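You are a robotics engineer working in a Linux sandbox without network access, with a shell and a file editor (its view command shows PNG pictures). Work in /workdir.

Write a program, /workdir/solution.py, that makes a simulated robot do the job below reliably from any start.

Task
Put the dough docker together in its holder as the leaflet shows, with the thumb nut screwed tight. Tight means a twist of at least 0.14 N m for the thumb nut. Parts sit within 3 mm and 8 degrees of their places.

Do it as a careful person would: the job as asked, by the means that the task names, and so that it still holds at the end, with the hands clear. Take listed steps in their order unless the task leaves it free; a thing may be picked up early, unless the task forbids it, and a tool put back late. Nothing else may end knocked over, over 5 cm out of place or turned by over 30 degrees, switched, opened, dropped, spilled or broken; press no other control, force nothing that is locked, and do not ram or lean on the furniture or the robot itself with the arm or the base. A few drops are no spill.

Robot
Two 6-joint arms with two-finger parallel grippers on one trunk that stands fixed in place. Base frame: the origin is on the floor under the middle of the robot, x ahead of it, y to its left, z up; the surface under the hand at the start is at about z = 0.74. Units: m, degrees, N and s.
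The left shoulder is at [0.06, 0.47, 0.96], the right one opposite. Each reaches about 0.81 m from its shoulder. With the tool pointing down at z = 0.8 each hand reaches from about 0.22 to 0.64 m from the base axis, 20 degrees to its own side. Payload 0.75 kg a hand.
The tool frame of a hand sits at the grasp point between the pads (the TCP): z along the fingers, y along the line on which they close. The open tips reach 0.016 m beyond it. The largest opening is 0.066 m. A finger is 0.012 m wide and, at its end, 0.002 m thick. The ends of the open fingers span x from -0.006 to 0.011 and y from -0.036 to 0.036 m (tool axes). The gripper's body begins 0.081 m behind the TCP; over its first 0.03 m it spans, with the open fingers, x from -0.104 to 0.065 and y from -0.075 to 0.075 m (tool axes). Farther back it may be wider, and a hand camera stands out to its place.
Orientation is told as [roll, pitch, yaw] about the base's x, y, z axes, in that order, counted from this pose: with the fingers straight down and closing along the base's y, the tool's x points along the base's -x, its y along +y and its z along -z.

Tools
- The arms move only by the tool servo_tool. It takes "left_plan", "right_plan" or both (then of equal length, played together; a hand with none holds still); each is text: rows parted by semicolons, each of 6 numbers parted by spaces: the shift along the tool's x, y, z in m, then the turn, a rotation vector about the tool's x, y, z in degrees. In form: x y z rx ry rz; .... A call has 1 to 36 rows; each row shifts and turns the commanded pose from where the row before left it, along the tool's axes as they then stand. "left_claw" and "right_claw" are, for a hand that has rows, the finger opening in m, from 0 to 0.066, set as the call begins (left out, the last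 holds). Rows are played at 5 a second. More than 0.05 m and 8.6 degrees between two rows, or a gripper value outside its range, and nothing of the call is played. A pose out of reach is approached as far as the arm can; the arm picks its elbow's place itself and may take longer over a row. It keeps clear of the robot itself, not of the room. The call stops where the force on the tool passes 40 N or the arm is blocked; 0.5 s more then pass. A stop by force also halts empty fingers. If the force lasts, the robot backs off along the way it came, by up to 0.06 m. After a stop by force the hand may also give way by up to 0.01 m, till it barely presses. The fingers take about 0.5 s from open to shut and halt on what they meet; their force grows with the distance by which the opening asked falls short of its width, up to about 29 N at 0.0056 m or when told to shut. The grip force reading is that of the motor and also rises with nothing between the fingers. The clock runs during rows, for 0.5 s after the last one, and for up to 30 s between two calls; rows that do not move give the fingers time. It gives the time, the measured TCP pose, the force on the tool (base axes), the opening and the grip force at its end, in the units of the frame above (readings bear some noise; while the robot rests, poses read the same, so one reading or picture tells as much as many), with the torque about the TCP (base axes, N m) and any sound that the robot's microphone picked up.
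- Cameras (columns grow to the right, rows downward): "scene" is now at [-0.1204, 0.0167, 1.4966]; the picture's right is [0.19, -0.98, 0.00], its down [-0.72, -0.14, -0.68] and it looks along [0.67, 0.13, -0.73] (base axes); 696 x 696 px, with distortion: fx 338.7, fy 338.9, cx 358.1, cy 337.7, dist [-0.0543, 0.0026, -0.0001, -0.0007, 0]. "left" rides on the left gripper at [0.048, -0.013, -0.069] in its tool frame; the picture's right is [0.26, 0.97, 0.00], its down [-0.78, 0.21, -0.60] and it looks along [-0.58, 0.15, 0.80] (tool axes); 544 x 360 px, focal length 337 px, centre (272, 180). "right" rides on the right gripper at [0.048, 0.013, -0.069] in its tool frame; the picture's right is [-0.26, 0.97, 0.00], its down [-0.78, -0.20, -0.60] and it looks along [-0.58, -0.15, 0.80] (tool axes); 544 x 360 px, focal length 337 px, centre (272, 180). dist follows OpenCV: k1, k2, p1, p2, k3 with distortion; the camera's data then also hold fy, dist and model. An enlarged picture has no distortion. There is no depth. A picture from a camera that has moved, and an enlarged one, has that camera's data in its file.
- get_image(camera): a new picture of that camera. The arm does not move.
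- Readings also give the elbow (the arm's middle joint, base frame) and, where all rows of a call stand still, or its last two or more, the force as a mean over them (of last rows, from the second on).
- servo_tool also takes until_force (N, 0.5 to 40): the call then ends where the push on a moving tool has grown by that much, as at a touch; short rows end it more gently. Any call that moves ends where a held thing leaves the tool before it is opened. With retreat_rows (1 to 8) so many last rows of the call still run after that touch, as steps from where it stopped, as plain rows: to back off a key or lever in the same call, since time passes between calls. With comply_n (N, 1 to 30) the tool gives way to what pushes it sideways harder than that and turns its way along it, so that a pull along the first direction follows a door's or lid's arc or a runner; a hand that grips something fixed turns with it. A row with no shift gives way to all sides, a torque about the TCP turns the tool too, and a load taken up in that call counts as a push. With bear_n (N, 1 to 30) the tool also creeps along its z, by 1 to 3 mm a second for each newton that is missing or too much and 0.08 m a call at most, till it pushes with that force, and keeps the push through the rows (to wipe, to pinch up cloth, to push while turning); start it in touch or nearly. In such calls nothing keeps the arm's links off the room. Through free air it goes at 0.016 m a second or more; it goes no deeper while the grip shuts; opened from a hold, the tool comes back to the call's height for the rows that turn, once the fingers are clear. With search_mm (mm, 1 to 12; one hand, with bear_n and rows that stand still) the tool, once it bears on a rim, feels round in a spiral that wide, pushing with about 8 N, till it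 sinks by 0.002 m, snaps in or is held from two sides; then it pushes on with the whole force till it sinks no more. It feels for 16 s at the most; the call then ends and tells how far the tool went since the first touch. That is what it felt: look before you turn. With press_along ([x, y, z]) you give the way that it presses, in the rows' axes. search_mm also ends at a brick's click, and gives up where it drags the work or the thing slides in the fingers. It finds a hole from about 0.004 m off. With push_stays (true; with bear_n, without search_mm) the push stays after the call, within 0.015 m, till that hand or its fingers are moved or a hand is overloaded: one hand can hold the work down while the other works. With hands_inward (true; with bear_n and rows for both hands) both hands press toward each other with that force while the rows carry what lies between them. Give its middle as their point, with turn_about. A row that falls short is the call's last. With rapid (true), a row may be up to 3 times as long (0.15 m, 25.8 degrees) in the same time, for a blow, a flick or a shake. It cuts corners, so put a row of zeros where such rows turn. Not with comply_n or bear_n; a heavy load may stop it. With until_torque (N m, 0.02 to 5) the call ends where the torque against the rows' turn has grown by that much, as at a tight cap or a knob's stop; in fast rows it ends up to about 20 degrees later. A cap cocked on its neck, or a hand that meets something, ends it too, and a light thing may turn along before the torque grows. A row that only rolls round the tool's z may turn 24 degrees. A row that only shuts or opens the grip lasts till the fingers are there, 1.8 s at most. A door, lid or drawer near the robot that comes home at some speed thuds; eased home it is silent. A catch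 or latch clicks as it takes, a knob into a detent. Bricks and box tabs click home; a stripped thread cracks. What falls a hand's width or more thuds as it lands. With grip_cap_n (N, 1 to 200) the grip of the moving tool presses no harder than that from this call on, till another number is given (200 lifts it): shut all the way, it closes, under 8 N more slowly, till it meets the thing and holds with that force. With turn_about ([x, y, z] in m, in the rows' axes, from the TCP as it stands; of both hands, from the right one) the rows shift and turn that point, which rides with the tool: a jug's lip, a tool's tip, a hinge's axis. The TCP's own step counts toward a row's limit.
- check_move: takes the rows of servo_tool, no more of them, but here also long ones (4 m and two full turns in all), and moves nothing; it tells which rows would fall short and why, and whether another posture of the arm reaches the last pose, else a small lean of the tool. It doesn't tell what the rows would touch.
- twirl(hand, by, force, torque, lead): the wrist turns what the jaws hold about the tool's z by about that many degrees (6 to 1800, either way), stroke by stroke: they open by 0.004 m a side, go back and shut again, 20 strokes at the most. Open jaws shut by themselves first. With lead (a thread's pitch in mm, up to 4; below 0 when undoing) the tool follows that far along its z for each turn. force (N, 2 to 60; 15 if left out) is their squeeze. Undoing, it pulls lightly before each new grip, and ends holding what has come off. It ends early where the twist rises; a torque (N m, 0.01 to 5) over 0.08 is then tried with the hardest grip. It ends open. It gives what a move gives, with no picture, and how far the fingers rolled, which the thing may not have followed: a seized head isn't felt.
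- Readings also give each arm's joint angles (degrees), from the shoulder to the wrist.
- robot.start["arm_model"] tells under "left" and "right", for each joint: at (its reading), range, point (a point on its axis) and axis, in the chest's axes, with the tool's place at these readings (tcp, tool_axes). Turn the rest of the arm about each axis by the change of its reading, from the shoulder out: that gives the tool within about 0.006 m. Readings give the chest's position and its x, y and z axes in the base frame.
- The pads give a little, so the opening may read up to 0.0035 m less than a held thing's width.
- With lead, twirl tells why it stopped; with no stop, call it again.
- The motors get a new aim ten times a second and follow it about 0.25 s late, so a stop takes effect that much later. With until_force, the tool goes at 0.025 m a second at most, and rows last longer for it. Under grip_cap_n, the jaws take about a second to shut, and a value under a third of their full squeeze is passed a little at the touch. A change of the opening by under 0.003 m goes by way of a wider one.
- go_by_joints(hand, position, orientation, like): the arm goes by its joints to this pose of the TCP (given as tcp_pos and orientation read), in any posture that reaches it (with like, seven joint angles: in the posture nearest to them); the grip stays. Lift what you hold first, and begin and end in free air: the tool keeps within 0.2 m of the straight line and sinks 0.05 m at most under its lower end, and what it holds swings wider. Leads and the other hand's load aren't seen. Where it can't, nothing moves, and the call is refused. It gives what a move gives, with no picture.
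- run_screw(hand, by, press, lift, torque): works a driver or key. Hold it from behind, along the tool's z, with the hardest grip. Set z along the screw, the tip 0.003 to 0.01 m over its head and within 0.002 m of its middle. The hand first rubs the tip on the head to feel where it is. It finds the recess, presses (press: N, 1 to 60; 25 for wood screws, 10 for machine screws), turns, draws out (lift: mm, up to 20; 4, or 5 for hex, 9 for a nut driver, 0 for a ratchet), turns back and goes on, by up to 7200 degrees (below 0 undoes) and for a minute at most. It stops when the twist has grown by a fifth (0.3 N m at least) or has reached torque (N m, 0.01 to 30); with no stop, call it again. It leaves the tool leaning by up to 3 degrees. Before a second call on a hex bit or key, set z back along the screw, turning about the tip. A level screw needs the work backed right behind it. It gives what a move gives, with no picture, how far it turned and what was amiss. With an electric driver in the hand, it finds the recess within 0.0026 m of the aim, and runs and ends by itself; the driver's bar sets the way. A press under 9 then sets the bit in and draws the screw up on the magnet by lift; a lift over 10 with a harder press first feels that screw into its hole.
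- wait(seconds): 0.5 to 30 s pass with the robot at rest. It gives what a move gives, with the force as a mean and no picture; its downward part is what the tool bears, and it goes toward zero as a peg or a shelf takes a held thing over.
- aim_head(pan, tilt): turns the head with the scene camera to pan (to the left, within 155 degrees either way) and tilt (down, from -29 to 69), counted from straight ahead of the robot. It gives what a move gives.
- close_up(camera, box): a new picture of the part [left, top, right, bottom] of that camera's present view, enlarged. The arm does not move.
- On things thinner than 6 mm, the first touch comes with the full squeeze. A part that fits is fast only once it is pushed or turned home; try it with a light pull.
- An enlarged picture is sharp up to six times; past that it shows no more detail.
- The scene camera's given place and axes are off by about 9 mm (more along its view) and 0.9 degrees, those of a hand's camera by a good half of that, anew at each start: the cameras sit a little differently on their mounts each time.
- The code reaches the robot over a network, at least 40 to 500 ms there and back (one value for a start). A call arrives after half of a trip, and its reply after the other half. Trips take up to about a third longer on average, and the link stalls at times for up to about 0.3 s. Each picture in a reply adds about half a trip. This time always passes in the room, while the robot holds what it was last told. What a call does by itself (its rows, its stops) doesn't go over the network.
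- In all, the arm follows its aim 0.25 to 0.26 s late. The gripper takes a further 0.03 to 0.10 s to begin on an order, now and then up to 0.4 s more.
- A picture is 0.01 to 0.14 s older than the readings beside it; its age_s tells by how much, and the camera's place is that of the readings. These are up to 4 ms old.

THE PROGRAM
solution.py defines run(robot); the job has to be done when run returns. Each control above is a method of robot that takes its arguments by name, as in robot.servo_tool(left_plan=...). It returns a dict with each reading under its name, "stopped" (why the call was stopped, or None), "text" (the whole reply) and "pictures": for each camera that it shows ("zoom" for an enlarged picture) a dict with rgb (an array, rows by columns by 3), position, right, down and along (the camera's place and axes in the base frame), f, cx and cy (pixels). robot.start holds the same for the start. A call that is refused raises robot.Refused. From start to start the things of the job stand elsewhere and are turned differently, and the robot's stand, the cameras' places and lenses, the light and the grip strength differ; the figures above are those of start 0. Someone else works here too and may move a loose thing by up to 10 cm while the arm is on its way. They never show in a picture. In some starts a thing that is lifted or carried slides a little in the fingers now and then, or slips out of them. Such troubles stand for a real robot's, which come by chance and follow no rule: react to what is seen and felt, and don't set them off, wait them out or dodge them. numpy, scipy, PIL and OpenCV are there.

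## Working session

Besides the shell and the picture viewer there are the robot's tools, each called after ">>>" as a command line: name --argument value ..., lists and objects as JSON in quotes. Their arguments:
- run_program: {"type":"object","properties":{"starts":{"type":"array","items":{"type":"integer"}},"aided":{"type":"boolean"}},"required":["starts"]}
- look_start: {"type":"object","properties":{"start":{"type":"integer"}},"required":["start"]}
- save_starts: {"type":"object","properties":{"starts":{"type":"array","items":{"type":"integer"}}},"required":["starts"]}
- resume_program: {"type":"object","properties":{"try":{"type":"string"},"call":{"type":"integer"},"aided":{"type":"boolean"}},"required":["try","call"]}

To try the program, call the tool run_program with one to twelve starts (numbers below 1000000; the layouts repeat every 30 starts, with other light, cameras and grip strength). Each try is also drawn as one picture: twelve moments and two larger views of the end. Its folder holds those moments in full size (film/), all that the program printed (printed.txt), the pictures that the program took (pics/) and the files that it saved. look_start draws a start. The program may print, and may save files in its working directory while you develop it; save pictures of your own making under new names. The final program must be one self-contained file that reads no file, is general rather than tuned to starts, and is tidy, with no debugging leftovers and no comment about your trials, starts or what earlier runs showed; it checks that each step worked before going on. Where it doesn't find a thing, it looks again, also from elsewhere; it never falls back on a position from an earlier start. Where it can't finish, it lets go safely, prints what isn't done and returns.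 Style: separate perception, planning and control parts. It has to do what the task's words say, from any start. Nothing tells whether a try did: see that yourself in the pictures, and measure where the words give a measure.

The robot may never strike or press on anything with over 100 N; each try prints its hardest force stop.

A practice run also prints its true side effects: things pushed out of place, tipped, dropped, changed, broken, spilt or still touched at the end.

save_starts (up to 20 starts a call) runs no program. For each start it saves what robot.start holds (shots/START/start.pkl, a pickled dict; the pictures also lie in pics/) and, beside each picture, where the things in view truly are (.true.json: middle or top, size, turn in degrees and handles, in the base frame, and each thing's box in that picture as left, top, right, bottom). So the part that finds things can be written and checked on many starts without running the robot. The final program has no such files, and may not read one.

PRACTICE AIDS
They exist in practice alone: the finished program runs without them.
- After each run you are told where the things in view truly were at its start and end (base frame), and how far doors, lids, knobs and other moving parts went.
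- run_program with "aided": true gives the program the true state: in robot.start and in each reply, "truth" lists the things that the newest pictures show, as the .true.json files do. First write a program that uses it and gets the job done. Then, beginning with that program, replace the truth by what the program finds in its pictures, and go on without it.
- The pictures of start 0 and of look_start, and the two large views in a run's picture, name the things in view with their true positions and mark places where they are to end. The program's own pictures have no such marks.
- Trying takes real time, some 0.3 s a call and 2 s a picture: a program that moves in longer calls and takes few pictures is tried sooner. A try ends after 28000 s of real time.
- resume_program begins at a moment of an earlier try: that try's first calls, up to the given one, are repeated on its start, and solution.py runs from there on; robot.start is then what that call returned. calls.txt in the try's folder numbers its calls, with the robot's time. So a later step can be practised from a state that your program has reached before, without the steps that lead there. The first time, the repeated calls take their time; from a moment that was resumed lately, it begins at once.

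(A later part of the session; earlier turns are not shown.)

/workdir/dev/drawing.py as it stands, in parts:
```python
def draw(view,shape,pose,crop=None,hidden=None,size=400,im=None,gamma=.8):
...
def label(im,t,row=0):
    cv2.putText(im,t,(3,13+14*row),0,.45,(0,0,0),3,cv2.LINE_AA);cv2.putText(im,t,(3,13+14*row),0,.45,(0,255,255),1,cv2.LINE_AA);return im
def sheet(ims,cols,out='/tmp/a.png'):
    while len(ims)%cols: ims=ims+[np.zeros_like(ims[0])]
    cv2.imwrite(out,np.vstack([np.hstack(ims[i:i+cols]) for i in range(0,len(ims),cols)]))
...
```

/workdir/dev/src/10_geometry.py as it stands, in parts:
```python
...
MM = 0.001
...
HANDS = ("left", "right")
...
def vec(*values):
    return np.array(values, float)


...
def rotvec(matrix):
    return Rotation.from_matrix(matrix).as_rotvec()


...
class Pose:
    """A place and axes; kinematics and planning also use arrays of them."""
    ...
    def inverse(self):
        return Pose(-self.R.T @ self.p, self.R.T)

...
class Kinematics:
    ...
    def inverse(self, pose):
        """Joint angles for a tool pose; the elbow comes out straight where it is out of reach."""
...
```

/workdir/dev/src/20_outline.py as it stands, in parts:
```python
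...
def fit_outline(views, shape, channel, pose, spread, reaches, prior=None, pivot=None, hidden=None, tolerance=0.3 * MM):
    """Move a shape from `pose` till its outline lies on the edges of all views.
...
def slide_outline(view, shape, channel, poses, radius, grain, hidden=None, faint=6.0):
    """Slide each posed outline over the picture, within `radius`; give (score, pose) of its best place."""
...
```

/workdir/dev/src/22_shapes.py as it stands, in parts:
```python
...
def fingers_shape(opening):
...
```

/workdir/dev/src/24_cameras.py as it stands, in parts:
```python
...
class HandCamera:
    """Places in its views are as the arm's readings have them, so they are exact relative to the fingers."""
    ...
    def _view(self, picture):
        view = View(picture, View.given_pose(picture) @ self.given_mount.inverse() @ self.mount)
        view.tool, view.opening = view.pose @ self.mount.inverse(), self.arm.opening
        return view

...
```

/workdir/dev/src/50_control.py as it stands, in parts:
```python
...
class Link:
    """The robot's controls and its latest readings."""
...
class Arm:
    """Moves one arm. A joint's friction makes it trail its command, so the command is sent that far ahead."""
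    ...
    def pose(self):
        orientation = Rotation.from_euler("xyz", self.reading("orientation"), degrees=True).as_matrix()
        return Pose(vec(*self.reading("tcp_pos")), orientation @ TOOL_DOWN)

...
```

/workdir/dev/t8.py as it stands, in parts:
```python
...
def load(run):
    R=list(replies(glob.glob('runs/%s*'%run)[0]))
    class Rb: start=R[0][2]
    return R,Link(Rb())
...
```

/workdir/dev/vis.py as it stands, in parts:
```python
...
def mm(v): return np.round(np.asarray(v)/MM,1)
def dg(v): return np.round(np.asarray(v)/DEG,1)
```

```bash
cd /workdir && cat dev/src/50_control.py dev/xcommon.py dev/x3.py dev/harness.py
```

```text
# ======================================================================================
# Control: the link to the robot and the motion of one arm
# ======================================================================================

class Trouble(Exception):
    """A step did not work out."""


class Link:
    """The robot's controls and its latest readings."""

    def __init__(self, robot):
        self.robot = robot
        self.start = self.readings = robot.start

    def order(self, control, **arguments):
        reply = getattr(self.robot, control)(**arguments)
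        if "left_tcp_pos" in reply:
            self.readings = reply
        return reply


class Arm:
    """Moves one arm. A joint's friction makes it trail its command, so the command is sent that far ahead."""

    ROW_SHIFT, ROW_TURN, ROWS_A_CALL = 0.045, 8 * DEG, 36
    NOTICEABLE = vec(0.025, 0.025, 0.035, 0.08, 0.06, 0.15) * DEG

    def __init__(self, link, hand):
        self.link, self.hand = link, hand
        self.kinematics = Kinematics(link.start["arm_model"][hand], vec(*link.start["chest position"]))
        self.command = self.joints
        self.direction = np.zeros(6)
        self.extra_lag = np.zeros(6)
        self.command_known = False

    def reading(self, name):
        return self.link.readings[f"{self.hand}_{name}"]

    @property
    def pose(self):
        orientation = Rotation.from_euler("xyz", self.reading("orientation"), degrees=True).as_matrix()
        return Pose(vec(*self.reading("tcp_pos")), orientation @ TOOL_DOWN)

    @property
    def joints(self):
        return self.kinematics.inverse(self.pose)

    @property
    def opening(self):
        return self.reading("width")

    def lag(self, q, direction):
        reach = norm((self.kinematics.forward(q).p - self.kinematics.shoulder)[:2])
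        forward = vec(0.17, -0.2, 0.25, 0.2, 0.15, 0.2)
        backward = vec(-0.17, -0.3 - 4.45 * reach, -0.55, -0.2, -0.45, -0.2)
        return ((forward + backward) + direction * (forward - backward)) / 2 * DEG

    def synchronise(self):
        """Give the arm an absolute command where it stands, so that the command is known."""
        self.command = self.joints + self.lag(self.joints, 0)
        self.direction, self.extra_lag = np.zeros(6), np.zeros(6)
        pose = self.kinematics.forward(self.command)
        orientation = Rotation.from_matrix(pose.R @ TOOL_DOWN).as_euler("xyz", degrees=True)
        self.link.order("go_by_joints", hand=self.hand, position=pose.p.tolist(), orientation=orientation.tolist())
        self.command_known = True

    def play(self, commands, opening=None, rest=0, **options):
        """Send joint commands, one a row, as steps of the tool."""
        poses = [self.kinematics.forward(self.command)]
        for q in commands:
            last, pose = poses[-1], self.kinematics.forward(q)
            count = int(max(norm(pose.p - last.p) / self.ROW_SHIFT, norm(rotvec(last.R.T @ pose.R)) / self.ROW_TURN)) + 1
            poses += [last.toward(pose, (k + 1) / count) for k in range(count)]
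            self.command = q
        steps = [a.inverse() @ b for a, b in zip(poses, poses[1:])]
        rows = [" ".join(f"{x:.6f}" for x in (*s.p, *rotvec(s.R) / DEG)) for s in steps] + ["0 0 0 0 0 0"] * rest
        if opening is not None:
            options[f"{self.hand}_claw"] = float(np.clip(opening, 0, FULL_OPENING))
        for first in range(0, len(rows), self.ROWS_A_CALL):
            options[f"{self.hand}_plan"] = ";".join(rows[first:first + self.ROWS_A_CALL])
            reply = self.link.order("servo_tool", **options)
            if reply["stopped"] or "out of reach" in reply["text"]:
                note("STOP", reply["stopped"], reply["text"][-300:].replace("\n", "|"))  #DEV
                self.command, self.command_known = self.joints + self.lag(self.joints, self.direction), False
                raise Trouble(f"the {self.hand} arm fell short: {reply['stopped'] or 'out of reach'}")

    def follow(self, path, **options):
        """Take the joints through the path's angles."""
        q, commands = self.joints, []
        for target in path:
            moves = np.abs(target - q) > self.NOTICEABLE
            direction = np.where(moves, np.sign(target - q), self.direction)
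            self.extra_lag = np.where(direction == self.direction, self.extra_lag, 0)
            if not commands and len(path) > 1 and (direction != self.direction).any():
                commands.append(q + self.lag(q, direction) + self.extra_lag)
            self.direction, q = direction, np.where(moves, target, q)
            commands.append(q + self.lag(q, direction) + self.extra_lag)
        self.play(commands, **options)
        self.extra_lag = np.clip(self.command - self.joints - self.lag(self.joints, self.direction), -0.3 * DEG, 0.3 * DEG)

    def go_through(self, waypoints, **options):
        """Travel along straight lines between joint waypoints, about as fast as the rows allow."""
        fine = np.vstack([np.linspace(a, b, 20) for a, b in zip(waypoints, waypoints[1:])])
        poses = self.kinematics.forward(fine)
        turns = Rotation.from_matrix(poses.R[:-1].swapaxes(1, 2) @ poses.R[1:]).magnitude()
        rows = np.max([np.linalg.norm(np.diff(poses.p, axis=0), axis=1) / 0.036, turns / (7.2 * DEG),
                       np.abs(np.diff(fine, axis=0)).max(1) / (9 * DEG)], 0)
        times = np.r_[0, np.cumsum(rows + 1e-9)]
        ramp = vec(0.15, 0.4, 0.7)
        speeds = np.r_[ramp, np.ones(max(int(times[-1] - 2 * ramp.sum()) + 1, 0)), ramp[::-1]]
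        stops = np.cumsum(speeds) / speeds.sum() * times[-1]
        self.follow(np.array([np.interp(stops, times, joint) for joint in fine.T]).T, **options)

    def go_straight(self, pose, speed=0.1, **options):
        start = self.pose
        length = max(norm(pose.p - start.p), 0.15 * norm(rotvec(start.R.T @ pose.R)))
        shares = eased(int(length / speed * 5) + 1)
        self.follow([self.kinematics.inverse(start.toward(pose, s)) for s in shares], **options)

    def settle(self, pose, tolerance=0.6 * MM, tries=3, speed=0.08, **options):
        """Go straight to the pose and correct till the tool stands within the tolerance of it."""
        for _ in range(tries):
            self.go_straight(pose, speed, rest=1, **options)
            if norm(self.pose.p - pose.p) < tolerance:
                return True
        return False

    def grip(self, opening, force=None, rest=4):
        self.play([], opening=opening, rest=rest, **({} if force is None else {"grip_cap_n": force}))


def eased(count):
    """Shares of a way, row by row, with a gentle start and end."""
    t = np.arange(1, count + 1) / count
    return (t + t * t * (3 - 2 * t)) / 2

def locate(cam, kind, guess, doubt, tag, yaws=False):
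    view = cam.close(guess.p, kind.radius + kind.height / 3 + doubt); shape = part_shape(kind)
    ray = unit(guess.p - view.pose.p)
    poses = [Pose(guess.p + d * ray, guess.R @ rot_z(a * kind.period)) for d in (-doubt * .7, 0, doubt * .7) for a in (np.arange(6) / 6 if yaws and kind.period else [0])]
    score, pose = slide_outline(view, shape, kind.channel, poses, doubt, max(.4 * MM, doubt / 20), behind_fingers)[0]
    fit = fit_outline([view], shape, kind.channel, pose, [doubt] * 3 + [.07, .07, .2], vec(2, 1.2, .7, .5, .5) * MM, hidden=behind_fingers, tolerance=.2 * MM)
    note(tag, kind.name, round(score, 2), 'p', mm(fit.pose.p), 'axis', dg(fit.pose.axis[:2]), 'in tool', mm(view.tool.into(fit.pose.p)), dg((view.tool.R.T @ fit.pose.axis)[:2]), 'yaw', dg(wrap(fit.pose.yaw, kind.period or 1)), {k: round(v, 2) for k, v in fit.groups.items()})
    show(tag, view, shape, fit.pose, behind_fingers)
    return fit.pose, view.tool.inverse() @ fit.pose
def locate_tip(cam, guess, doubt, bare=.1):
    view = cam.close(guess.p, 8 * MM + doubt); shape = axle_shape(bare); ray = unit(guess.p - view.pose.p)
    score, pose = slide_outline(view, shape, 'grey', [guess.shifted(d * ray) for d in (-doubt / 2, 0, doubt / 2)], doubt, .25 * MM, behind_fingers, faint=3)[0]
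    fit = fit_outline([view], shape, 'grey', pose, [doubt] * 3 + [.05, .05, .001], vec(1, .6, .4, .4) * MM, hidden=behind_fingers, tolerance=.15 * MM)
    note('tip', round(score, 2), mm(fit.pose.p), dg(fit.pose.axis[:2]), {k: round(v, 2) for k, v in fit.groups.items()}); show('tip', view, shape, fit.pose, behind_fingers)
    return fit.pose
W = {}
def setup(robot):
    link = Link(robot); T = robot.start['truth']; F = [t for t in T if t['name'] == 'docker frame'][0]['centre']
    W['holder'] = H = Pose(vec(F[0], F[1] + .096, .74), rot_z(-90 * DEG)); W['count'] = 0
    W['parts'] = [(k, Pose(vec(*t['centre']), rot_z(t['yaw'] * DEG))) for t in T for k in KINDS if k.name == t['name']]
    W['fixed'] = [leaflet_solid(Pose(H.p + [.205, 0, 0]))] + [Solid.post(H.p + [dx, .385, 0], .026, .035) for dx in (-.045, .05)]
    for h in HANDS:
        arm = Arm(link, h); arm.synchronise(); arm.planner = Planner(h, arm.kinematics); arm.cam = HandCamera(link, arm); W[h] = arm
        note(h, arm.cam.calibrate(), mm(arm.cam.mount.p - arm.cam.given_mount.p))
    for h in HANDS: park(W[h])
def park(arm):
    side = 1 if arm.hand == 'left' else -1
    q = vec(25 * side, 5, 95, 0, 75, 0) * DEG
    arm.go_through(arm.planner.route(arm.joints, q, hand_spheres(arm.opening), solids()))
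def solids(): return holder_solids(W['holder'], W['count']) + W['fixed'] + [Solid.post(vec(*q.p[:2], .74), j.radius, j.height) for j, q in W['parts']]
def travel(arm, pose, load=None, **k):
    if not arm.command_known: arm.synchronise()
    sp = hand_spheres(max(arm.opening, k.get('opening', 0)))
    if load: sp = np.vstack([sp, load_spheres(*load)])
    way = arm.planner.route(arm.joints, arm.kinematics.inverse(pose), sp, solids()); note('route', way and len(way))
    arm.go_through(way, rest=1, **k)
def state(arm, t=''):
    note(t, mm(arm.pose.p), 'cmd-meas', mm(arm.kinematics.forward(arm.command).p - arm.pose.p), 'F', arm.reading('force'), 'T', arm.reading('torque'), 'w', mm(arm.opening), arm.reading('gripper_force'), 'q', dg(arm.joints))
def truth(name, near):
    c = [t for t in _T['truth'] if t['name'] == name]
    if c: t = min(c, key=lambda t: norm(vec(*t['centre']) - near)); note('   truth', name, t['centre'], t['yaw'], t['tilt'])
def pick(arm, kind, near, tilt, force=12, between=False):
    cam = arm.cam; item = min(W['parts'], key=lambda x: norm(x[1].p[:2] - near)); W['parts'] = [x for x in W['parts'] if x is not item]; centre = item[1].p
    G = arm.planner.grasps(kind, item[1], solids(), [tilt])[0]; note(G); az = G.heading
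    R = tool_axes(az, tilt); g = grasp_pose(kind, centre, R)
    travel(arm, g.shifted(near_rise(kind) * UP + G.back), opening=grasp_opening(kind)); state(arm, 'hover')
    part, _ = locate(cam, kind, Pose(centre), 15 * MM, 'far', True)
    if kind.period: R = tool_axes(az + wrap(part.yaw - np.pi / 2 - az + between * kind.period / 2, kind.period), tilt)
    arm.settle(grasp_pose(kind, part.p, R).shifted(near_rise(kind) * UP), MM); state(arm)
    part, _ = locate(cam, kind, part, 5 * MM, 'near')
    g = grasp_pose(kind, part.p, R); arm.settle(g); state(arm, 'at'); note('err', mm(arm.pose.p - g.p))
    part, _ = locate(cam, kind, part, 3 * MM, 'at')
    arm.grip(0, force, rest=5); state(arm, 'shut')
    part, held = locate(cam, kind, part, 4 * MM, 'shut'); truth(kind.name, centre)
    arm.go_straight(g.shifted(near_rise(kind) * UP)); arm.go_straight(g.shifted(near_rise(kind) * UP + G.back), rest=1); state(arm, 'lifted')
    part, held = locate(cam, kind, arm.pose @ held, 3 * MM, 'lifted'); truth(kind.name, part.p)
    return held
def above(held, kind, tip, R):
    part = Pose(np.zeros(3), R) @ held
    R = turn_between(part.axis, UP) @ R
    return Pose(tip + kind.height / 2 * UP - R @ held.p, R)
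def insert(arm, kind, held, tilt, depth):
    cam = arm.cam; tip = Pose(W['holder'].p + AXLE_TOP * UP)
    heading, cost = arm.planner.threading(kind, tilt, W['holder'], Planner.HEADINGS, max(depth)); R = tool_axes(heading, tilt); note('heading', dg(heading), cost)
    seat = above(held, kind, tip.p, R)
    travel(arm, seat.shifted(beside_axle(kind, heading)), (kind, held)); state(arm, 'beside')
    cam.whole(); tip = locate_tip(cam, tip, 12 * MM)
    _, held = locate(cam, kind, arm.pose @ held, 3 * MM, 'held')
    seat = above(held, kind, tip.p, R)
    arm.settle(seat.shifted(.012 * UP), MM); state(arm, 'over')
    arm.settle(seat.shifted(.003 * UP), .5 * MM); state(arm, 'close'); note('err', mm(arm.pose.p - seat.p))
    part, _ = locate(cam, kind, arm.pose @ held, 3 * MM, 'close'); truth(kind.name, part.p)
    for d in depth:
        arm.go_straight(seat.shifted(-d * UP), .04, rest=1); state(arm, 'down %d' % (d / MM)); note('err', mm(arm.pose.p - seat.p + d * UP))
        part, _ = locate(cam, kind, arm.pose @ held, 3 * MM, 'down'); truth(kind.name, part.p)
    return tip
def release(arm, kind):
    cam = arm.cam
    arm.grip(min(2 * kind.radius + .015, .066), rest=5); state(arm, 'open'); note([l for l in arm.link.readings['text'].split('\n') if 'sound' in l.lower() or 'thud' in l.lower()])
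    cam.whole(); truth(kind.name, arm.pose.p)
    arm.go_straight(Pose(vec(*arm.pose.p[:2], .99), arm.pose.R))
def spin(arm, centre, angle, sink, rows=None, **k):
    start = arm.pose; n = rows or int(abs(angle) / (6 * DEG)) + 1
    arm.follow([arm.kinematics.inverse(start.turned(rot_z(angle * s), centre).shifted(-sink * s * UP)) for s in eased(n)], rest=1, **k)
def run(robot):
    setup(robot); L = W['left']; cam = L.cam; tilt = 15 * DEG
    c = [p for k, p in W['parts'] if k is NUT][0].p[:2]
    held = pick(L, NUT, c, tilt, force=15)
    tip = Pose(W['holder'].p + AXLE_TOP * UP)
    q = L.kinematics.inverse(grasp_pose(NUT, tip.p + .01 * UP, tool_axes(Planner.HEADINGS, np.full(72, tilt)))); ok = np.isfinite(L.planner.strain(q)); note(dg(Planner.HEADINGS[ok]), dg(q[ok, 5]))
    heading = Planner.HEADINGS[ok][np.argmin(abs(q[ok, 5] + 60 * DEG))]; R = tool_axes(heading, tilt); note('heading', dg(heading))
    seat = above(held, NUT, tip.p, R)
    travel(L, seat.shifted(beside_axle(NUT, heading)), (NUT, held)); cam.whole(); tip = locate_tip(cam, tip, 12 * MM)
    _, held = locate(cam, NUT, L.pose @ held, 3 * MM, 'held'); seat = above(held, NUT, tip.p, R)
    L.settle(seat.shifted(.012 * UP), MM); L.settle(seat.shifted(.003 * UP), .5 * MM); note('err', mm(L.pose.p - seat.p))
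    for d in (2, 5, 8):
        L.go_straight(seat.shifted(-d * MM * UP), .03, rest=1); state(L, 'down %d' % d); note('err', mm(L.pose.p - seat.p))
        locate(cam, NUT, L.pose @ held, 3 * MM, 'down'); truth(NUT.name, tip.p)
    for stroke in range(30):
        centre = (L.pose @ held).p; before = L.pose
        spin(L, centre, -120 * DEG, 1.5 * MM); state(L, 'turned'); note('   by', dg(rotvec(L.pose.R @ before.R.T)), 'lag', dg(L.command - L.joints), L.link.readings.get('heard'))
        nut, held = locate(cam, NUT, L.pose @ held, 3 * MM, 'turned'); truth(NUT.name, tip.p)
        L.grip(.043, rest=3); centre = nut.p
        spin(L, centre, 120 * DEG, 0)
        nut, held = locate(cam, NUT, nut, 4 * MM, 'back'); truth(NUT.name, tip.p)
        g = grasp_pose(NUT, nut.p, R); L.settle(g, MM, 2); L.grip(0, 15, rest=4); held = L.pose.inverse() @ nut; state(L, 'regrip')


# ---- DEV HARNESS ----
import pickle, time as _time
np.set_printoptions(precision=4, suppress=True, linewidth=200)
_T = {"n": 0, "t": 0.0, "out": None, "truth": []}
def note(*a):
    f = _T["out"] or open("trace.txt", "a")
    print(f"[{_T['n']:4d} {_T['t']:6.1f}]", *a, file=f, flush=True)
def mm(v): return np.round(np.asarray(v) / MM, 1)
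def dg(v): return np.round(np.asarray(v) / DEG, 1)
def show(*a, **k): pass
class Recorder:
    def __init__(s, robot):
        s.robot, s.start, s.Refused = robot, robot.start, robot.Refused
        s.f = open("replies.pkl", "wb"); s.keep("start", {}, robot.start)
    def keep(s, name, args, r):
        e = dict(r); e["pictures"] = {c: {**p, "rgb": cv2.imencode(".png", np.asarray(p["rgb"]))[1]} for c, p in r.get("pictures", {}).items()}
        pickle.dump((name, args, e), s.f); s.f.flush()
        if r.get("truth"): _T["truth"] = r["truth"]
    def __getattr__(s, name):
        def call(**k):
            _T["n"] += 1
            try: r = getattr(s.robot, name)(**k)
            except s.Refused as x:
                pickle.dump((name, k, "refused: %s" % x), s.f); note("REFUSED", name, x); raise
            _T["t"] = r.get("time", _T["t"]); s.keep(name, k, r)
            return r
        return call
_run = run
def run(robot):
    _run(Recorder(robot))
```

```bash
cd /workdir && cat dev/replay.py dev/vis.py dev/drawing.py dev/t8.py dev/texts.py dev/mont.py; ls shots/0 shots/0/pics runs/012_start14 runs/011_start0; cat shots/0/pics/000_scene.true.json | head -60
```

```text
"""replay.py RUN [from to] : run the run's own solution (or --new: the present one) on the recorded replies, drawing fits."""
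import sys,pickle,os,glob
args=[a for a in sys.argv[1:] if not a.startswith('--')]
run_dir=glob.glob('/workdir/runs/%s*'%args[0])[0]
lo,hi=(int(args[1]),int(args[2])) if len(args)>2 else (0,10**9)
src='/workdir/solution.py' if '--new' in sys.argv else run_dir+'/solution.py'
exec(compile(open(src).read(),src,'exec'))
exec(open('/workdir/dev/drawing.py').read())
class Done(BaseException): pass
class Player:
    class Refused(Exception): pass
    def __init__(s):
        s.it=replies(run_dir); s.start=next(s.it)[2]; _T['truth']=s.start.get('truth',[])
    def __getattr__(s,name):
        def call(**k):
            e=next(s.it,None); _T['n']+=1
            if e is None or _T['n']>hi: raise Done
            if e[0]!=name: print('DIVERGED at',_T['n'],name,'vs',e[0]); raise Done
            if isinstance(e[2],str): raise s.Refused(e[2])
            _T['t']=e[2].get('time',_T['t'])
            if e[2].get('truth'): _T['truth']=e[2]['truth']
            return e[2]
        return call
ims=[];SIZE=int(os.environ.get('SIZE',260));TAG=os.environ.get('TAG','')
def show(tag,view,shape,pose,hidden=None,text='',whole=False):
    if lo<=_T['n']<=hi and TAG in tag:
        crop=(view.size/2,view.size.max()) if whole or os.environ.get('WHOLE') else None
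        try: im=draw(view,shape,pose,crop=crop,hidden=hidden,size=SIZE)
        except Exception as x: im=cv2.resize(view.rgb[...,::-1].copy(),(SIZE,SIZE))
        ims.append(label(label(im,'%d %s'%(_T['n'],tag)),text,1))
_note=note
def note(*a):
    if lo<=_T['n']<=hi and '--quiet' not in sys.argv: _note(*a)
_T['out']=sys.stdout
try: _run(Player())
except Done: pass
finally:
    if ims: sheet(ims[-int(os.environ.get('MAX',30)):],int(os.environ.get('COLS',6)))
import glob,pickle,sys
for f in sorted(glob.glob('/workdir/dev/src/*.py')): exec(compile(open(f).read(),f,'exec'))
np.set_printoptions(precision=4,suppress=True,linewidth=160)
exec(open('/workdir/dev/drawing.py').read())
def note(*a): pass
def show(*a,**k): pass
def mm(v): return np.round(np.asarray(v)/MM,1)
def dg(v): return np.round(np.asarray(v)/DEG,1)
def draw(view,shape,pose,crop=None,hidden=None,size=400,im=None,gamma=.8):
    o,P,N=visible_outline(view,shape,pose,hidden)
    if crop is None:
        lo,hi=P.min(0),P.max(0);c=(lo+hi)/2;w=(hi-lo).max()*1.25
    else: c,w=crop
    k=size/w;M=np.array([[k,0,size/2-k*c[0]+(k-1)/2],[0,k,size/2-k*c[1]+(k-1)/2]])
    if im is None:
        im=cv2.warpAffine(np.ascontiguousarray(view.rgb[...,::-1]),M,(size,size),flags=cv2.INTER_CUBIC);im=(255*(im/255.)**gamma).astype(np.uint8)
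    for p in P:
        q=(p-c)*k+size/2-.5;cv2.circle(im,(int(q[0]*16),int(q[1]*16)),20,(0,255,0),-1,cv2.LINE_AA,4)
    return im
def label(im,t,row=0):
    cv2.putText(im,t,(3,13+14*row),0,.45,(0,0,0),3,cv2.LINE_AA);cv2.putText(im,t,(3,13+14*row),0,.45,(0,255,255),1,cv2.LINE_AA);return im
def sheet(ims,cols,out='/tmp/a.png'):
    while len(ims)%cols: ims=ims+[np.zeros_like(ims[0])]
    cv2.imwrite(out,np.vstack([np.hstack(ims[i:i+cols]) for i in range(0,len(ims),cols)]))
def residuals(view,shape,channel,pose,reach=.8*MM):
    o,P,N=visible_outline(view,shape,pose,None);s=view.scale(pose.p)
    d,c=find_edges(view.channel(channel),P,N,o.signs,reach*s,np.clip(.13*MM*s,.8,2))
    return {g:(round(float(np.median(d[(o.groups==g)&(c>4)])/s/MM),2),int(np.median(c[o.groups==g]))) for g in set(o.groups) if ((o.groups==g)&(c>4)).any()}

def replies(run_dir):
    f=open(run_dir+'/replies.pkl','rb')
    while True:
        try: name,args,r=pickle.load(f)
        except EOFError: return
        if not isinstance(r,str):
            for p in r['pictures'].values(): p['rgb']=cv2.imdecode(p['rgb'],1)
        yield name,args,r
exec(open('/workdir/dev/vis.py').read())
def load(run):
    R=list(replies(glob.glob('runs/%s*'%run)[0]))
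    class Rb: start=R[0][2]
    return R,Link(Rb())
def viewof(R,l,cam,n):
    l.readings=[r for _,_,r in R[:n+1] if not isinstance(r,str) and 'left_tcp_pos' in r][-1]
    return cam._view(list(R[n][2]['pictures'].values())[0])
if __name__=='__main__':
    R,l=load('011');cam=HandCamera(l,Arm(l,'left'));cam.whole=lambda:viewof(R,l,cam,2);print(cam.calibrate(),mm(cam.mount.p-cam.given_mount.p));ims=[]
    for k,p,yaw,ns in[(SPACER,(326.8,273,749),0,(8,12,16)),(WHEEL,(368.3,412,748),-4,(39,43,47)),(WHEEL,(509,423,748),7,(73,77,81))]:
        for n in ns:
            v=viewof(R,l,cam,n);sh=part_shape(k)
            s=slide_outline(v,sh,k.channel,[Pose(vec(*p)*MM+d*UP,rot_z((yaw+a)*DEG)) for d in(-.003,0,.003) for a in(-3,0,3)],.008,.3*MM,behind_fingers)[0]
            f=fit_outline([v],sh,k.channel,s[1],[.005]*3+[.07,.07,.2],vec(2,1.2,.7,.5,.5)*MM,hidden=behind_fingers,tolerance=.2*MM)
            print(n,mm(f.pose.p),dg(f.pose.axis[:2]),round(f.support,2),residuals(v,sh,k.channel,f.pose));ims.append(draw(v,sh,f.pose,size=500))
    sheet([ims[i] for i in(1,4,7)],3)
exec(open('/workdir/dev/vis.py').read())
import sys,re
n=-1
for name,a,r in replies(glob.glob('runs/%s*'%sys.argv[1])[0]):
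    n+=1
    if isinstance(r,str): print(n,name,r);continue
    odd=[l for l in r['text'].split('\n') if l.strip() and not re.match(r"(time|left_|right_|chest|head pan|left joints allow|right joints allow)",l) and name not in('close_up','get_image')]
    if odd or r['stopped']: print(n,name,r['stopped'],[o[:400] for o in odd])
import sys
from PIL import Image, ImageDraw
def mont(files,cols,out='/tmp/a.png',scale=1.0):
    ims=[Image.open(f).convert('RGB') for f in files]
    w=int(max(i.width for i in ims)*scale);h=int(max(i.height for i in ims)*scale)
    rows=(len(ims)+cols-1)//cols
    M=Image.new('RGB',(w*cols,h*rows))
    for k,(f,i) in enumerate(zip(files,ims)):
        i=i.resize((int(i.width*scale),int(i.height*scale)),Image.LANCZOS)
        ImageDraw.Draw(i).text((3,3),f.split('/')[-1],fill=(255,0,255))
        M.paste(i,(w*(k%cols),h*(k//cols)))
    M.save(out)
if __name__=='__main__':
    mont(sys.argv[4:],int(sys.argv[2]),sys.argv[1],float(sys.argv[3]))
runs/011_start0:
calls.txt
film
film.png
pics
printed.txt
replies.pkl
solution.py
trace.txt

runs/012_start14:
calls.txt
film
film.png
pics
printed.txt
replies.pkl
solution.py
trace.txt

shots/0:
pics
start.pkl

shots/0/pics:
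000_left.json
000_left.png
000_left.true.json
000_right.json
000_right.png
000_right.true.json
000_scene.json
000_scene.png
000_scene.true.json
{"time_s": 0.0, "things": [{"name": "end bush", "centre": [0.599, -0.159, 0.745], "size": [0.028, 0.027, 0.011], "yaw": 2.0, "tilt": 0, "foot_top_z": [0.74, 0.751], "box": [458, 341, 468, 349]}, {"name": "pin wheel", "centre": [0.222, 0.221, 0.746], "size": [0.056, 0.056, 0.012], "yaw": -2.0, "tilt": 0, "foot_top_z": [0.74, 0.752], "box": [289, 427, 312, 441]}, {"name": "wheel spacer", "centre": [0.269, 0.471, 0.745], "size": [0.021, 0.02, 0.01], "yaw": 8.0, "tilt": 0, "foot_top_z": [0.74, 0.75], "box": [209, 398, 219, 407]}, {"name": "pin wheel", "centre": [0.369, 0.412, 0.746], "size": [0.056, 0.056, 0.012], "yaw": 83.0, "tilt": 0, "foot_top_z": [0.74, 0.752], "box": [240, 367, 261, 384]}, {"name": "wheel spacer", "centre": [0.327, 0.273, 0.745], "size": [0.021, 0.02, 0.01], "yaw": -48.0, "tilt": 0, "foot_top_z": [0.74, 0.75], "box": [290, 393, 298, 401]}, {"name": "pin wheel", "centre": [0.453, 0.236, 0.746], "size": [0.056, 0.056, 0.012], "yaw": 40.0, "tilt": 0, "foot_top_z": [0.74, 0.752], "box": [311, 354, 330, 370]}, {"name": "wheel spacer", "centre": [0.38, -0.11, 0.745], "size": [0.021, 0.02, 0.01], "yaw": 77.0, "tilt": 0, "foot_top_z": [0.74, 0.75], "box": [440, 400, 448, 410]}, {"name": "pin wheel", "centre": [0.509, 0.425, 0.746], "size": [0.056, 0.056, 0.012], "yaw": -175.0, "tilt": 0, "foot_top_z": [0.74, 0.752], "box": [256, 331, 274, 344]}, {"name": "wheel spacer", "centre": [0.267, 0.095, 0.745], "size": [0.021, 0.02, 0.01], "yaw": -99.0, "tilt": 0, "foot_top_z": [0.74, 0.75], "box": [352, 425, 361, 435]}, {"name": "pin wheel", "centre": [0.542, 0.229, 0.746], "size": [0.056, 0.056, 0.012], "yaw": 96.0, "tilt": 0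, "foot_top_z": [0.74, 0.752], "box": [322, 332, 341, 346]}, {"name": "wheel spacer", "centre": [0.513, 0.055, 0.745], "size": [0.021, 0.02, 0.01], "yaw": 0.0, "tilt": 0, "foot_top_z": [0.74, 0.75], "box": [384, 352, 391, 359]}, {"name": "pin wheel", "centre": [0.233, 0.309, 0.746], "size": [0.056, 0.056, 0.012], "yaw": -74.0, "tilt": 0, "foot_top_z": [0.74, 0.752], "box": [256, 416, 279, 435]}, {"name": "end bush", "centre": [0.255, -0.132, 0.745], "size": [0.028, 0.027, 0.011], "yaw": -15.0, "tilt": 0, "foot_top_z": [0.74, 0.751], "box": [445, 446, 458, 459]}, {"name": "thumb nut", "centre": [0.319, -0.024, 0.75], "size": [0.03, 0.029, 0.02], "yaw": -105.0, "tilt": 0, "foot_top_z": [0.74, 0.76], "box": [402, 413, 415, 426]}, {"name": "docker frame", "centre": [0.4, 0.074, 0.842], "size": [0.208, 0.026, 0.181], "yaw": -90.0, "tilt": 0, "foot_top_z": [0.752, 0.933], "box": [334, 332, 420, 380]}, {"name": "flower batter mould", "centre": [0.375, -0.29, 0.759], "size": [0.055, 0.053, 0.038], "yaw": -110.0, "tilt": 0, "foot_top_z": [0.74, 0.778], "box": [504, 406, 530, 430]}]}
```

View /workdir/start0/pics/000_scene.png

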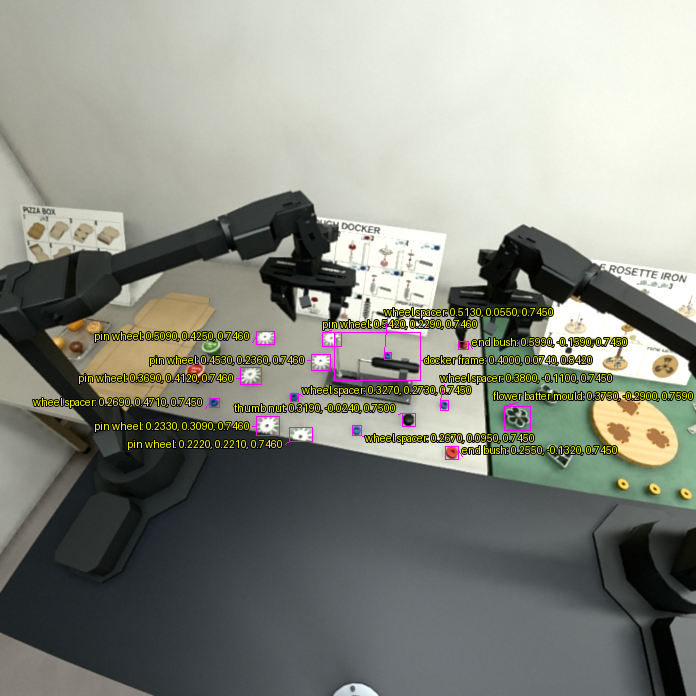

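```bash
cd /workdir && python3 dev/mont.py /tmp/a.png 3 0.8 shots/8/pics/000_left.png shots/13/pics/000_left.png shots/14/pics/000_left.png shots/0/pics/000_left.png shots/14/pics/000_right.png shots/5/pics/000_right.png; cat runs/012_start14/trace.txt | head -30; cat runs/012_start14/calls.txt | head -30 | cut -c1-150
```

```text
[   2    0.9] left True [-10.5  10.9  10. ]
[   4    2.3] right True [-3.2  0.8  2.3]
[   6   12.3] Grasp(hand='left', heading=np.float64(6.230825429619756), tilt=np.float64(0.2617993877991494), back=array([0.  , 0.  , 0.04]), cost=np.float64(0.011275793947331792))
[   6   12.3] route 3
[   7   18.2] hover [298.8  31.2 822.4] cmd-meas [ 0.4 -3.9  5.2] F [-2.3, 3.8, 0.4] T [-0.05, -0.05, -0.04] w 42.0 0.0 q [-56.7  55.4  57.8 -12.2  75.9 -49.8]
[   8   18.2] far thumb nut 0.97 p [292.6  25.4 745. ] axis [-1.3  0.7] in tool [-13.5  -5.9  76.6] [15.7  0.6] yaw -3.7 {'rim': 1.0}
[  11   22.4]  [298.5  25.4 779.2] cmd-meas [ 3.4 -3.   5.8] F [-3.1, 3.7, 1.1] T [-0.07, -0.07, 0.04] w 42.0 0.1 q [-57.1  60.8  56.4 -12.4  72.4 -48.6]
[  12   22.4] near thumb nut 0.99 p [292.4  26.4 744.2] axis [-1.9  0.8] in tool [-2.4  0.5 35.5] [16.5  0.9] yaw -3.8 {'rim': 0.97}
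[  15   26.3] at [298.1  25.9 755.1] cmd-meas [-3.1 -1.2 -0.9] F [1.2, 1.3, 14.3] T [-0.23, 0.09, -0.03] w 41.6 0.0 q [-57.   62.9  57.3 -13.   69.  -47.6]
[  15   26.3] err [ 1.2 -0.2  1.1]
[  16   26.3] at thumb nut 0.99 p [292.3  27.2 743.7] axis [-1.4  0.5] in tool [ 3.1  0.7 12.6] [16.1  0.1] yaw -3.7 {'foot': 1.0, 'rim': 0.93}
[  17   29.0] shut [297.   22.2 755.2] cmd-meas [-2.   2.5 -1. ] F [4.2, -3.7, 8.9] T [-0.06, -0.01, -0.03] w 28.2 12.9 q [-57.4  62.9  57.3 -13.   68.3 -48.3]
[  18   29.0] shut thumb nut 0.66 p [291.6  22.2 743.9] axis [-1.9  1. ] in tool [ 2.8  0.  12.3] [16.   0.2] yaw -2.9 {'foot': 1.0, 'rim': 0.83}
[  18   29.0]    truth thumb nut [0.293, 0.027, 0.75] 178.0 0
[  20   32.2] lifted [298.1  25.5 819.4] cmd-meas [ 2.2 -7.  25.6] F [1.4, -2.9, -1.4] T [-0.05, 0.04, 0.0] w 28.2 12.8 q [-57.1  56.7  55.9 -12.2  76.6 -49.5]
[  21   32.2] lifted thumb nut 0.98 p [292.7  25.9 807.9] axis [-1.5  0.2] in tool [ 2.7  0.  12.4] [16.1  0.1] yaw -3.5 {'foot': 1.0, 'rim': 0.87}
[  21   32.2]    truth thumb nut [0.294, 0.031, 0.814] 177.0 1
[  21   32.2] [  0.   5.  10.  15.  20.  25.  30.  35.  40.  45.  50.  55.  60.  65.  70.  75.  80.  85.  90.  95. 100. 105. 110. 115. 120. 125. 130. 135. 140. 170. 175. 180. 185. 190. 195. 200. 205. 210. 215.
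 220. 225. 230. 235. 240. 245. 250. 255. 260. 265. 270. 275. 280. 285. 290. 295. 300. 305. 310. 315. 320. 325. 330. 335. 340. 345. 350. 355.] [ -22.4  -27.   -31.5  -36.   -40.4  -44.9  -49.3  -53.7  -58.1  -62.5  -67.   -71.4  -75.9  -80.4  -85.   -89.7  -94.4  -99.2 -104.1 -109.2 -114.3 -119.6 -125.  -130.5 -136.2 -142.1 -148.  -154.1
 -160.3  161.7  155.5  149.4  143.4  137.6  131.9  126.3  120.8  115.5  110.3  105.3  100.3   95.5   90.8   86.1   81.5   76.9   72.5   68.    63.6   59.1   54.7   50.3   45.9   41.5   37.    32.5
   28.    23.5   18.9   14.4    9.8    5.2    0.5   -4.1   -8.7  -13.3  -17.9]
[  21   32.2] heading 40.0
[  21   32.2] route 3
[  24   37.0] tip 0.7 [509.1 272.8 933.5] [-4.3 -1.1] {'face': 0.38, 'flanks': 0.57, 'cone': 0.31}
[  25   37.0] held thumb nut 0.96 p [520.  287.9 965.3] axis [ 0.8 -0.5] in tool [ 2.8  0.1 12.4] [15.8 -0.6] yaw -4.9 {'foot': 1.0, 'rim': 0.84}
[  31   44.6] err [-0.3  1.4  1.6]
[  32   45.7] down 2 [513.3 278.5 951.4] cmd-meas [ 0.5 -2.7 22. ] F [2.5, -0.2, -0.8] T [-0.05, -0.07, 0.03] w 28.2 12.6 q [-17.4  45.5  50.4 -13.7  92.  -57.2]
[  32   45.7] err [-0.5  1.8 -3.2]
[  33   45.7] down thumb nut 0.96 p [508.3 275.  940.5] axis [-0.1  0.3] in tool [ 2.9  0.1 12.3] [15.3 -0.4] yaw -4.4 {'foot': 0.8, 'rim': 0.85}
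[  33   45.7]    truth thumb nut [0.509, 0.276, 0.945] -138.0 1
1 0.9 s go_by_joints
2 1.1 s get_image
3 2.3 s go_by_joints
4 2.4 s get_image
5 7.0 s servo_tool
6 12.3 s servo_tool
7 18.2 s servo_tool
8 18.4 s close_up
9 20.3 s servo_tool
10 21.3 s servo_tool
11 22.4 s servo_tool
12 22.6 s close_up
13 24.2 s servo_tool
14 25.2 s servo_tool
15 26.3 s servo_tool
16 26.4 s close_up
17 29.0 s servo_tool
18 29.2 s close_up
19 30.6 s servo_tool
20 32.2 s servo_tool
21 32.4 s close_up
22 37.0 s servo_tool
23 37.1 s get_image
24 37.4 s close_up
25 37.8 s close_up
26 39.3 s servo_tool
27 40.4 s servo_tool
28 41.4 s servo_tool
29 42.5 s servo_tool
30 43.6 s servo_tool
```

View /tmp/a.png

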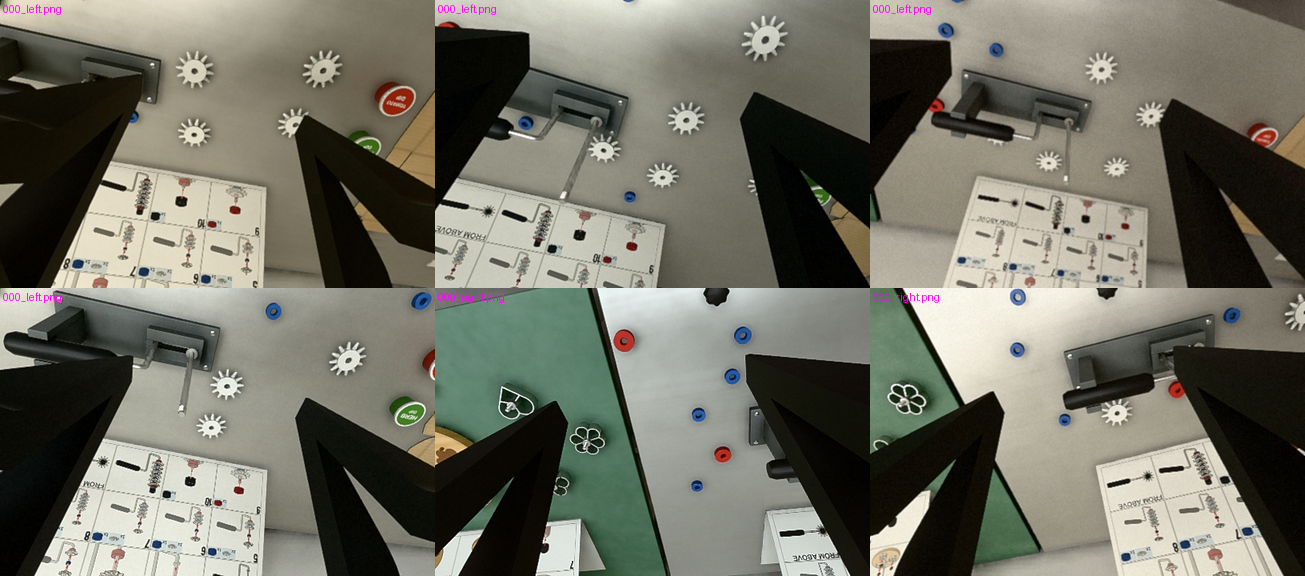

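```bash
cd /workdir && cat > dev/t9.py <<'E'
exec(open('/workdir/dev/vis.py').read())
ims=[]
for s in range(20):
    st=pickle.load(open(f'shots/{s}/start.pkl','rb'))
    class Rb: start=st
    l=Link(Rb())
    for h in HANDS:
        cam=HandCamera(l,Arm(l,h)); v=cam._view(st['pictures'][h]); v.pose=cam.given_mount
        shape=fingers_shape(v.opening)
        guesses=[Pose(d*v.pose.axis) for d in np.arange(-18,19,3)*MM]
        sl=slide_outline(v,shape,'shade',guesses,20*MM,.4*MM)
        fit=fit_outline([v],shape,'shade',sl[0][1],[6*MM]*3+[.006]*3,vec(3,2,1,.7,.7)*MM,prior=Pose(np.zeros(3)),pivot=v.pose.p,tolerance=.15*MM)
        m=fit.pose.inverse()@cam.given_mount
        print(s,h,round(sl[0][0],2),round(fit.support,2),mm(m.p-cam.given_mount.p),dg(rotvec(m.R@cam.given_mount.R.T)),mm(np.sqrt(np.diag(fit.covariance))[:3]))
        if (s,h) in [(8,'left'),(13,'left'),(14,'left'),(14,'right'),(5,'right'),(0,'left')]:
            ims.append(label(draw(v,shape,fit.pose,crop=(v.size/2,544),size=544,gamma=.5)[92:452],f'{s}{h}'))
sheet(ims,3)
E
python3 dev/t9.py
```

```text
0 left 0.92 0.95 [ 0.9 -0.4 -6.5] [-0.3 -0.   0.2] [0.3 0.4 0.2]
0 right 0.96 0.99 [-1.1  8.5 -1.9] [-0.  -0.2  0.1] [0.3 0.4 0.2]
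1 left 0.96 0.99 [ 4.1 -5.8 -8.1] [ 0.2 -0.1 -0.4] [0.3 0.4 0.3]
1 right 0.97 0.97 [ 1.3 -1.6  4. ] [-0.2  0.1 -0.1] [0.3 0.5 0.2]
2 left 0.87 0.85 [ 1.  -3.8 -6.1] [ 0.  -0.1 -0.3] [0.3 0.4 0.3]
2 right 0.9 0.95 [-8.  -2.8  3. ] [ 0.3 -0.1 -0.3] [0.2 0.4 0.2]
3 left 0.87 0.97 [-7.2 -3.9 -3. ] [ 0.3  0.1 -0.3] [0.3 0.4 0.3]
3 right 0.89 0.9 [ 4.9  1.9 -1.9] [-0.1  0.1 -0. ] [0.3 0.5 0.3]
4 left 0.95 0.96 [-3.7  3.1  6.3] [0.  0.3 0. ] [0.2 0.4 0.2]
4 right 0.87 0.94 [ 1.8 -2.9  3.8] [-0.4 -0.   0.2] [0.3 0.5 0.2]
5 left 0.9 1.0 [ 2.3 -3.1  4.2] [-0.4  0.2  0.2] [0.3 0.4 0.2]
5 right 0.87 0.95 [-3.4 -0.4 -4.5] [-0.2 -0.1 -0.2] [0.3 0.4 0.2]
6 left 0.94 0.97 [1.2 7.4 4. ] [-0.1  0.1  0.2] [0.3 0.4 0.2]
6 right 0.85 0.88 [ 0.1 -3.9  4.2] [0.1 0.1 0.2] [0.3 0.4 0.2]
7 left 0.93 0.97 [-1.4 -2.6 -5.8] [-0.1 -0.3 -0.1] [0.3 0.4 0.3]
7 right 0.83 0.89 [ 1.5  2.3 -1.4] [ 0.3  0.1 -0. ] [0.3 0.4 0.2]
8 left 0.89 0.95 [  6.4  -4.5 -12. ] [-0.  -0.  -0.2] [0.3 0.4 0.3]
8 right 0.91 0.95 [ 7.2  1.7 -8.4] [-0.1  0.2 -0.1] [0.3 0.5 0.3]
9 left 0.98 1.0 [ 0.7 -1.2 -1.6] [-0.2 -0.5 -0.1] [0.3 0.4 0.2]
9 right 0.92 0.99 [ 7.1  4.3 -6.5] [-0.1 -0.   0.1] [0.3 0.5 0.3]
10 left 0.96 0.97 [ 0.9  2.  -2.5] [ 0.2 -0.  -0.2] [0.3 0.5 0.2]
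10 right 0.7 0.78 [-5.6  3.4 -0.4] [0.2 0.1 0.2] [0.3 0.4 0.3]
11 left 0.98 1.0 [ 2.2  0.1 -7.1] [-0.4 -0.2  0.1] [0.3 0.4 0.3]
11 right 0.99 1.0 [ 4.7  1.9 -7.4] [0.  0.3 0.2] [0.3 0.4 0.2]
12 left 0.88 0.97 [-5.   4.1  1.7] [ 0.2 -0.  -0.4] [0.2 0.4 0.2]
12 right 0.95 0.99 [ 0.1 -2.8  1. ] [-0.1  0.3  0.2] [0.3 0.4 0.2]
13 left 0.93 0.99 [-13.    7.   10.4] [-0.4 -0.1 -0. ] [0.2 0.3 0.2]
13 right 0.98 1.0 [ 3.9  4.6 -3.8] [ 0. -0. -0.] [0.3 0.4 0.2]
14 left 0.82 0.97 [-10.5  10.9   9.9] [-0.1 -0.5 -0.3] [0.3 0.4 0.2]
14 right 0.95 0.96 [-3.1  0.4  1.7] [ 0.1  0.  -0.1] [0.2 0.4 0.2]
15 left 0.9 0.97 [-2.6  3.7  1.1] [-0.1  0.  -0.1] [0.2 0.4 0.2]
15 right 0.86 0.95 [ 4.4 10.8 -1.7] [ 0.  -0.1 -0.1] [0.3 0.4 0.3]
16 left 0.89 0.96 [ 0.  -4.2 -0.8] [-0.1  0.2  0.2] [0.3 0.4 0.3]
16 right 0.7 0.76 [-4.8  0.1  1.9] [ 0.   0.  -0.1] [0.3 0.4 0.3]
17 left 0.94 0.99 [ 5.2  1.3 -4.5] [-0.2 -0.  -0.2] [0.3 0.5 0.2]
17 right 0.91 0.99 [-0.  -4.4  3.7] [-0.2  0.   0.3] [0.3 0.4 0.2]
18 left 0.97 1.0 [-0.3 -1.7 -1.9] [ 0.4 -0.2 -0.3] [0.3 0.4 0.2]
18 right 0.83 0.85 [ 0.4  2.2 -0.9] [ 0.  -0.2 -0.1] [0.3 0.5 0.3]
19 left 0.97 0.99 [ 1.5 -0.1 -2.4] [-0.3  0.1  0.2] [0.3 0.5 0.2]
19 right 0.84 0.96 [-4.6  1.   0.4] [-0.3 -0.   0.5] [0.2 0.4 0.2]
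```

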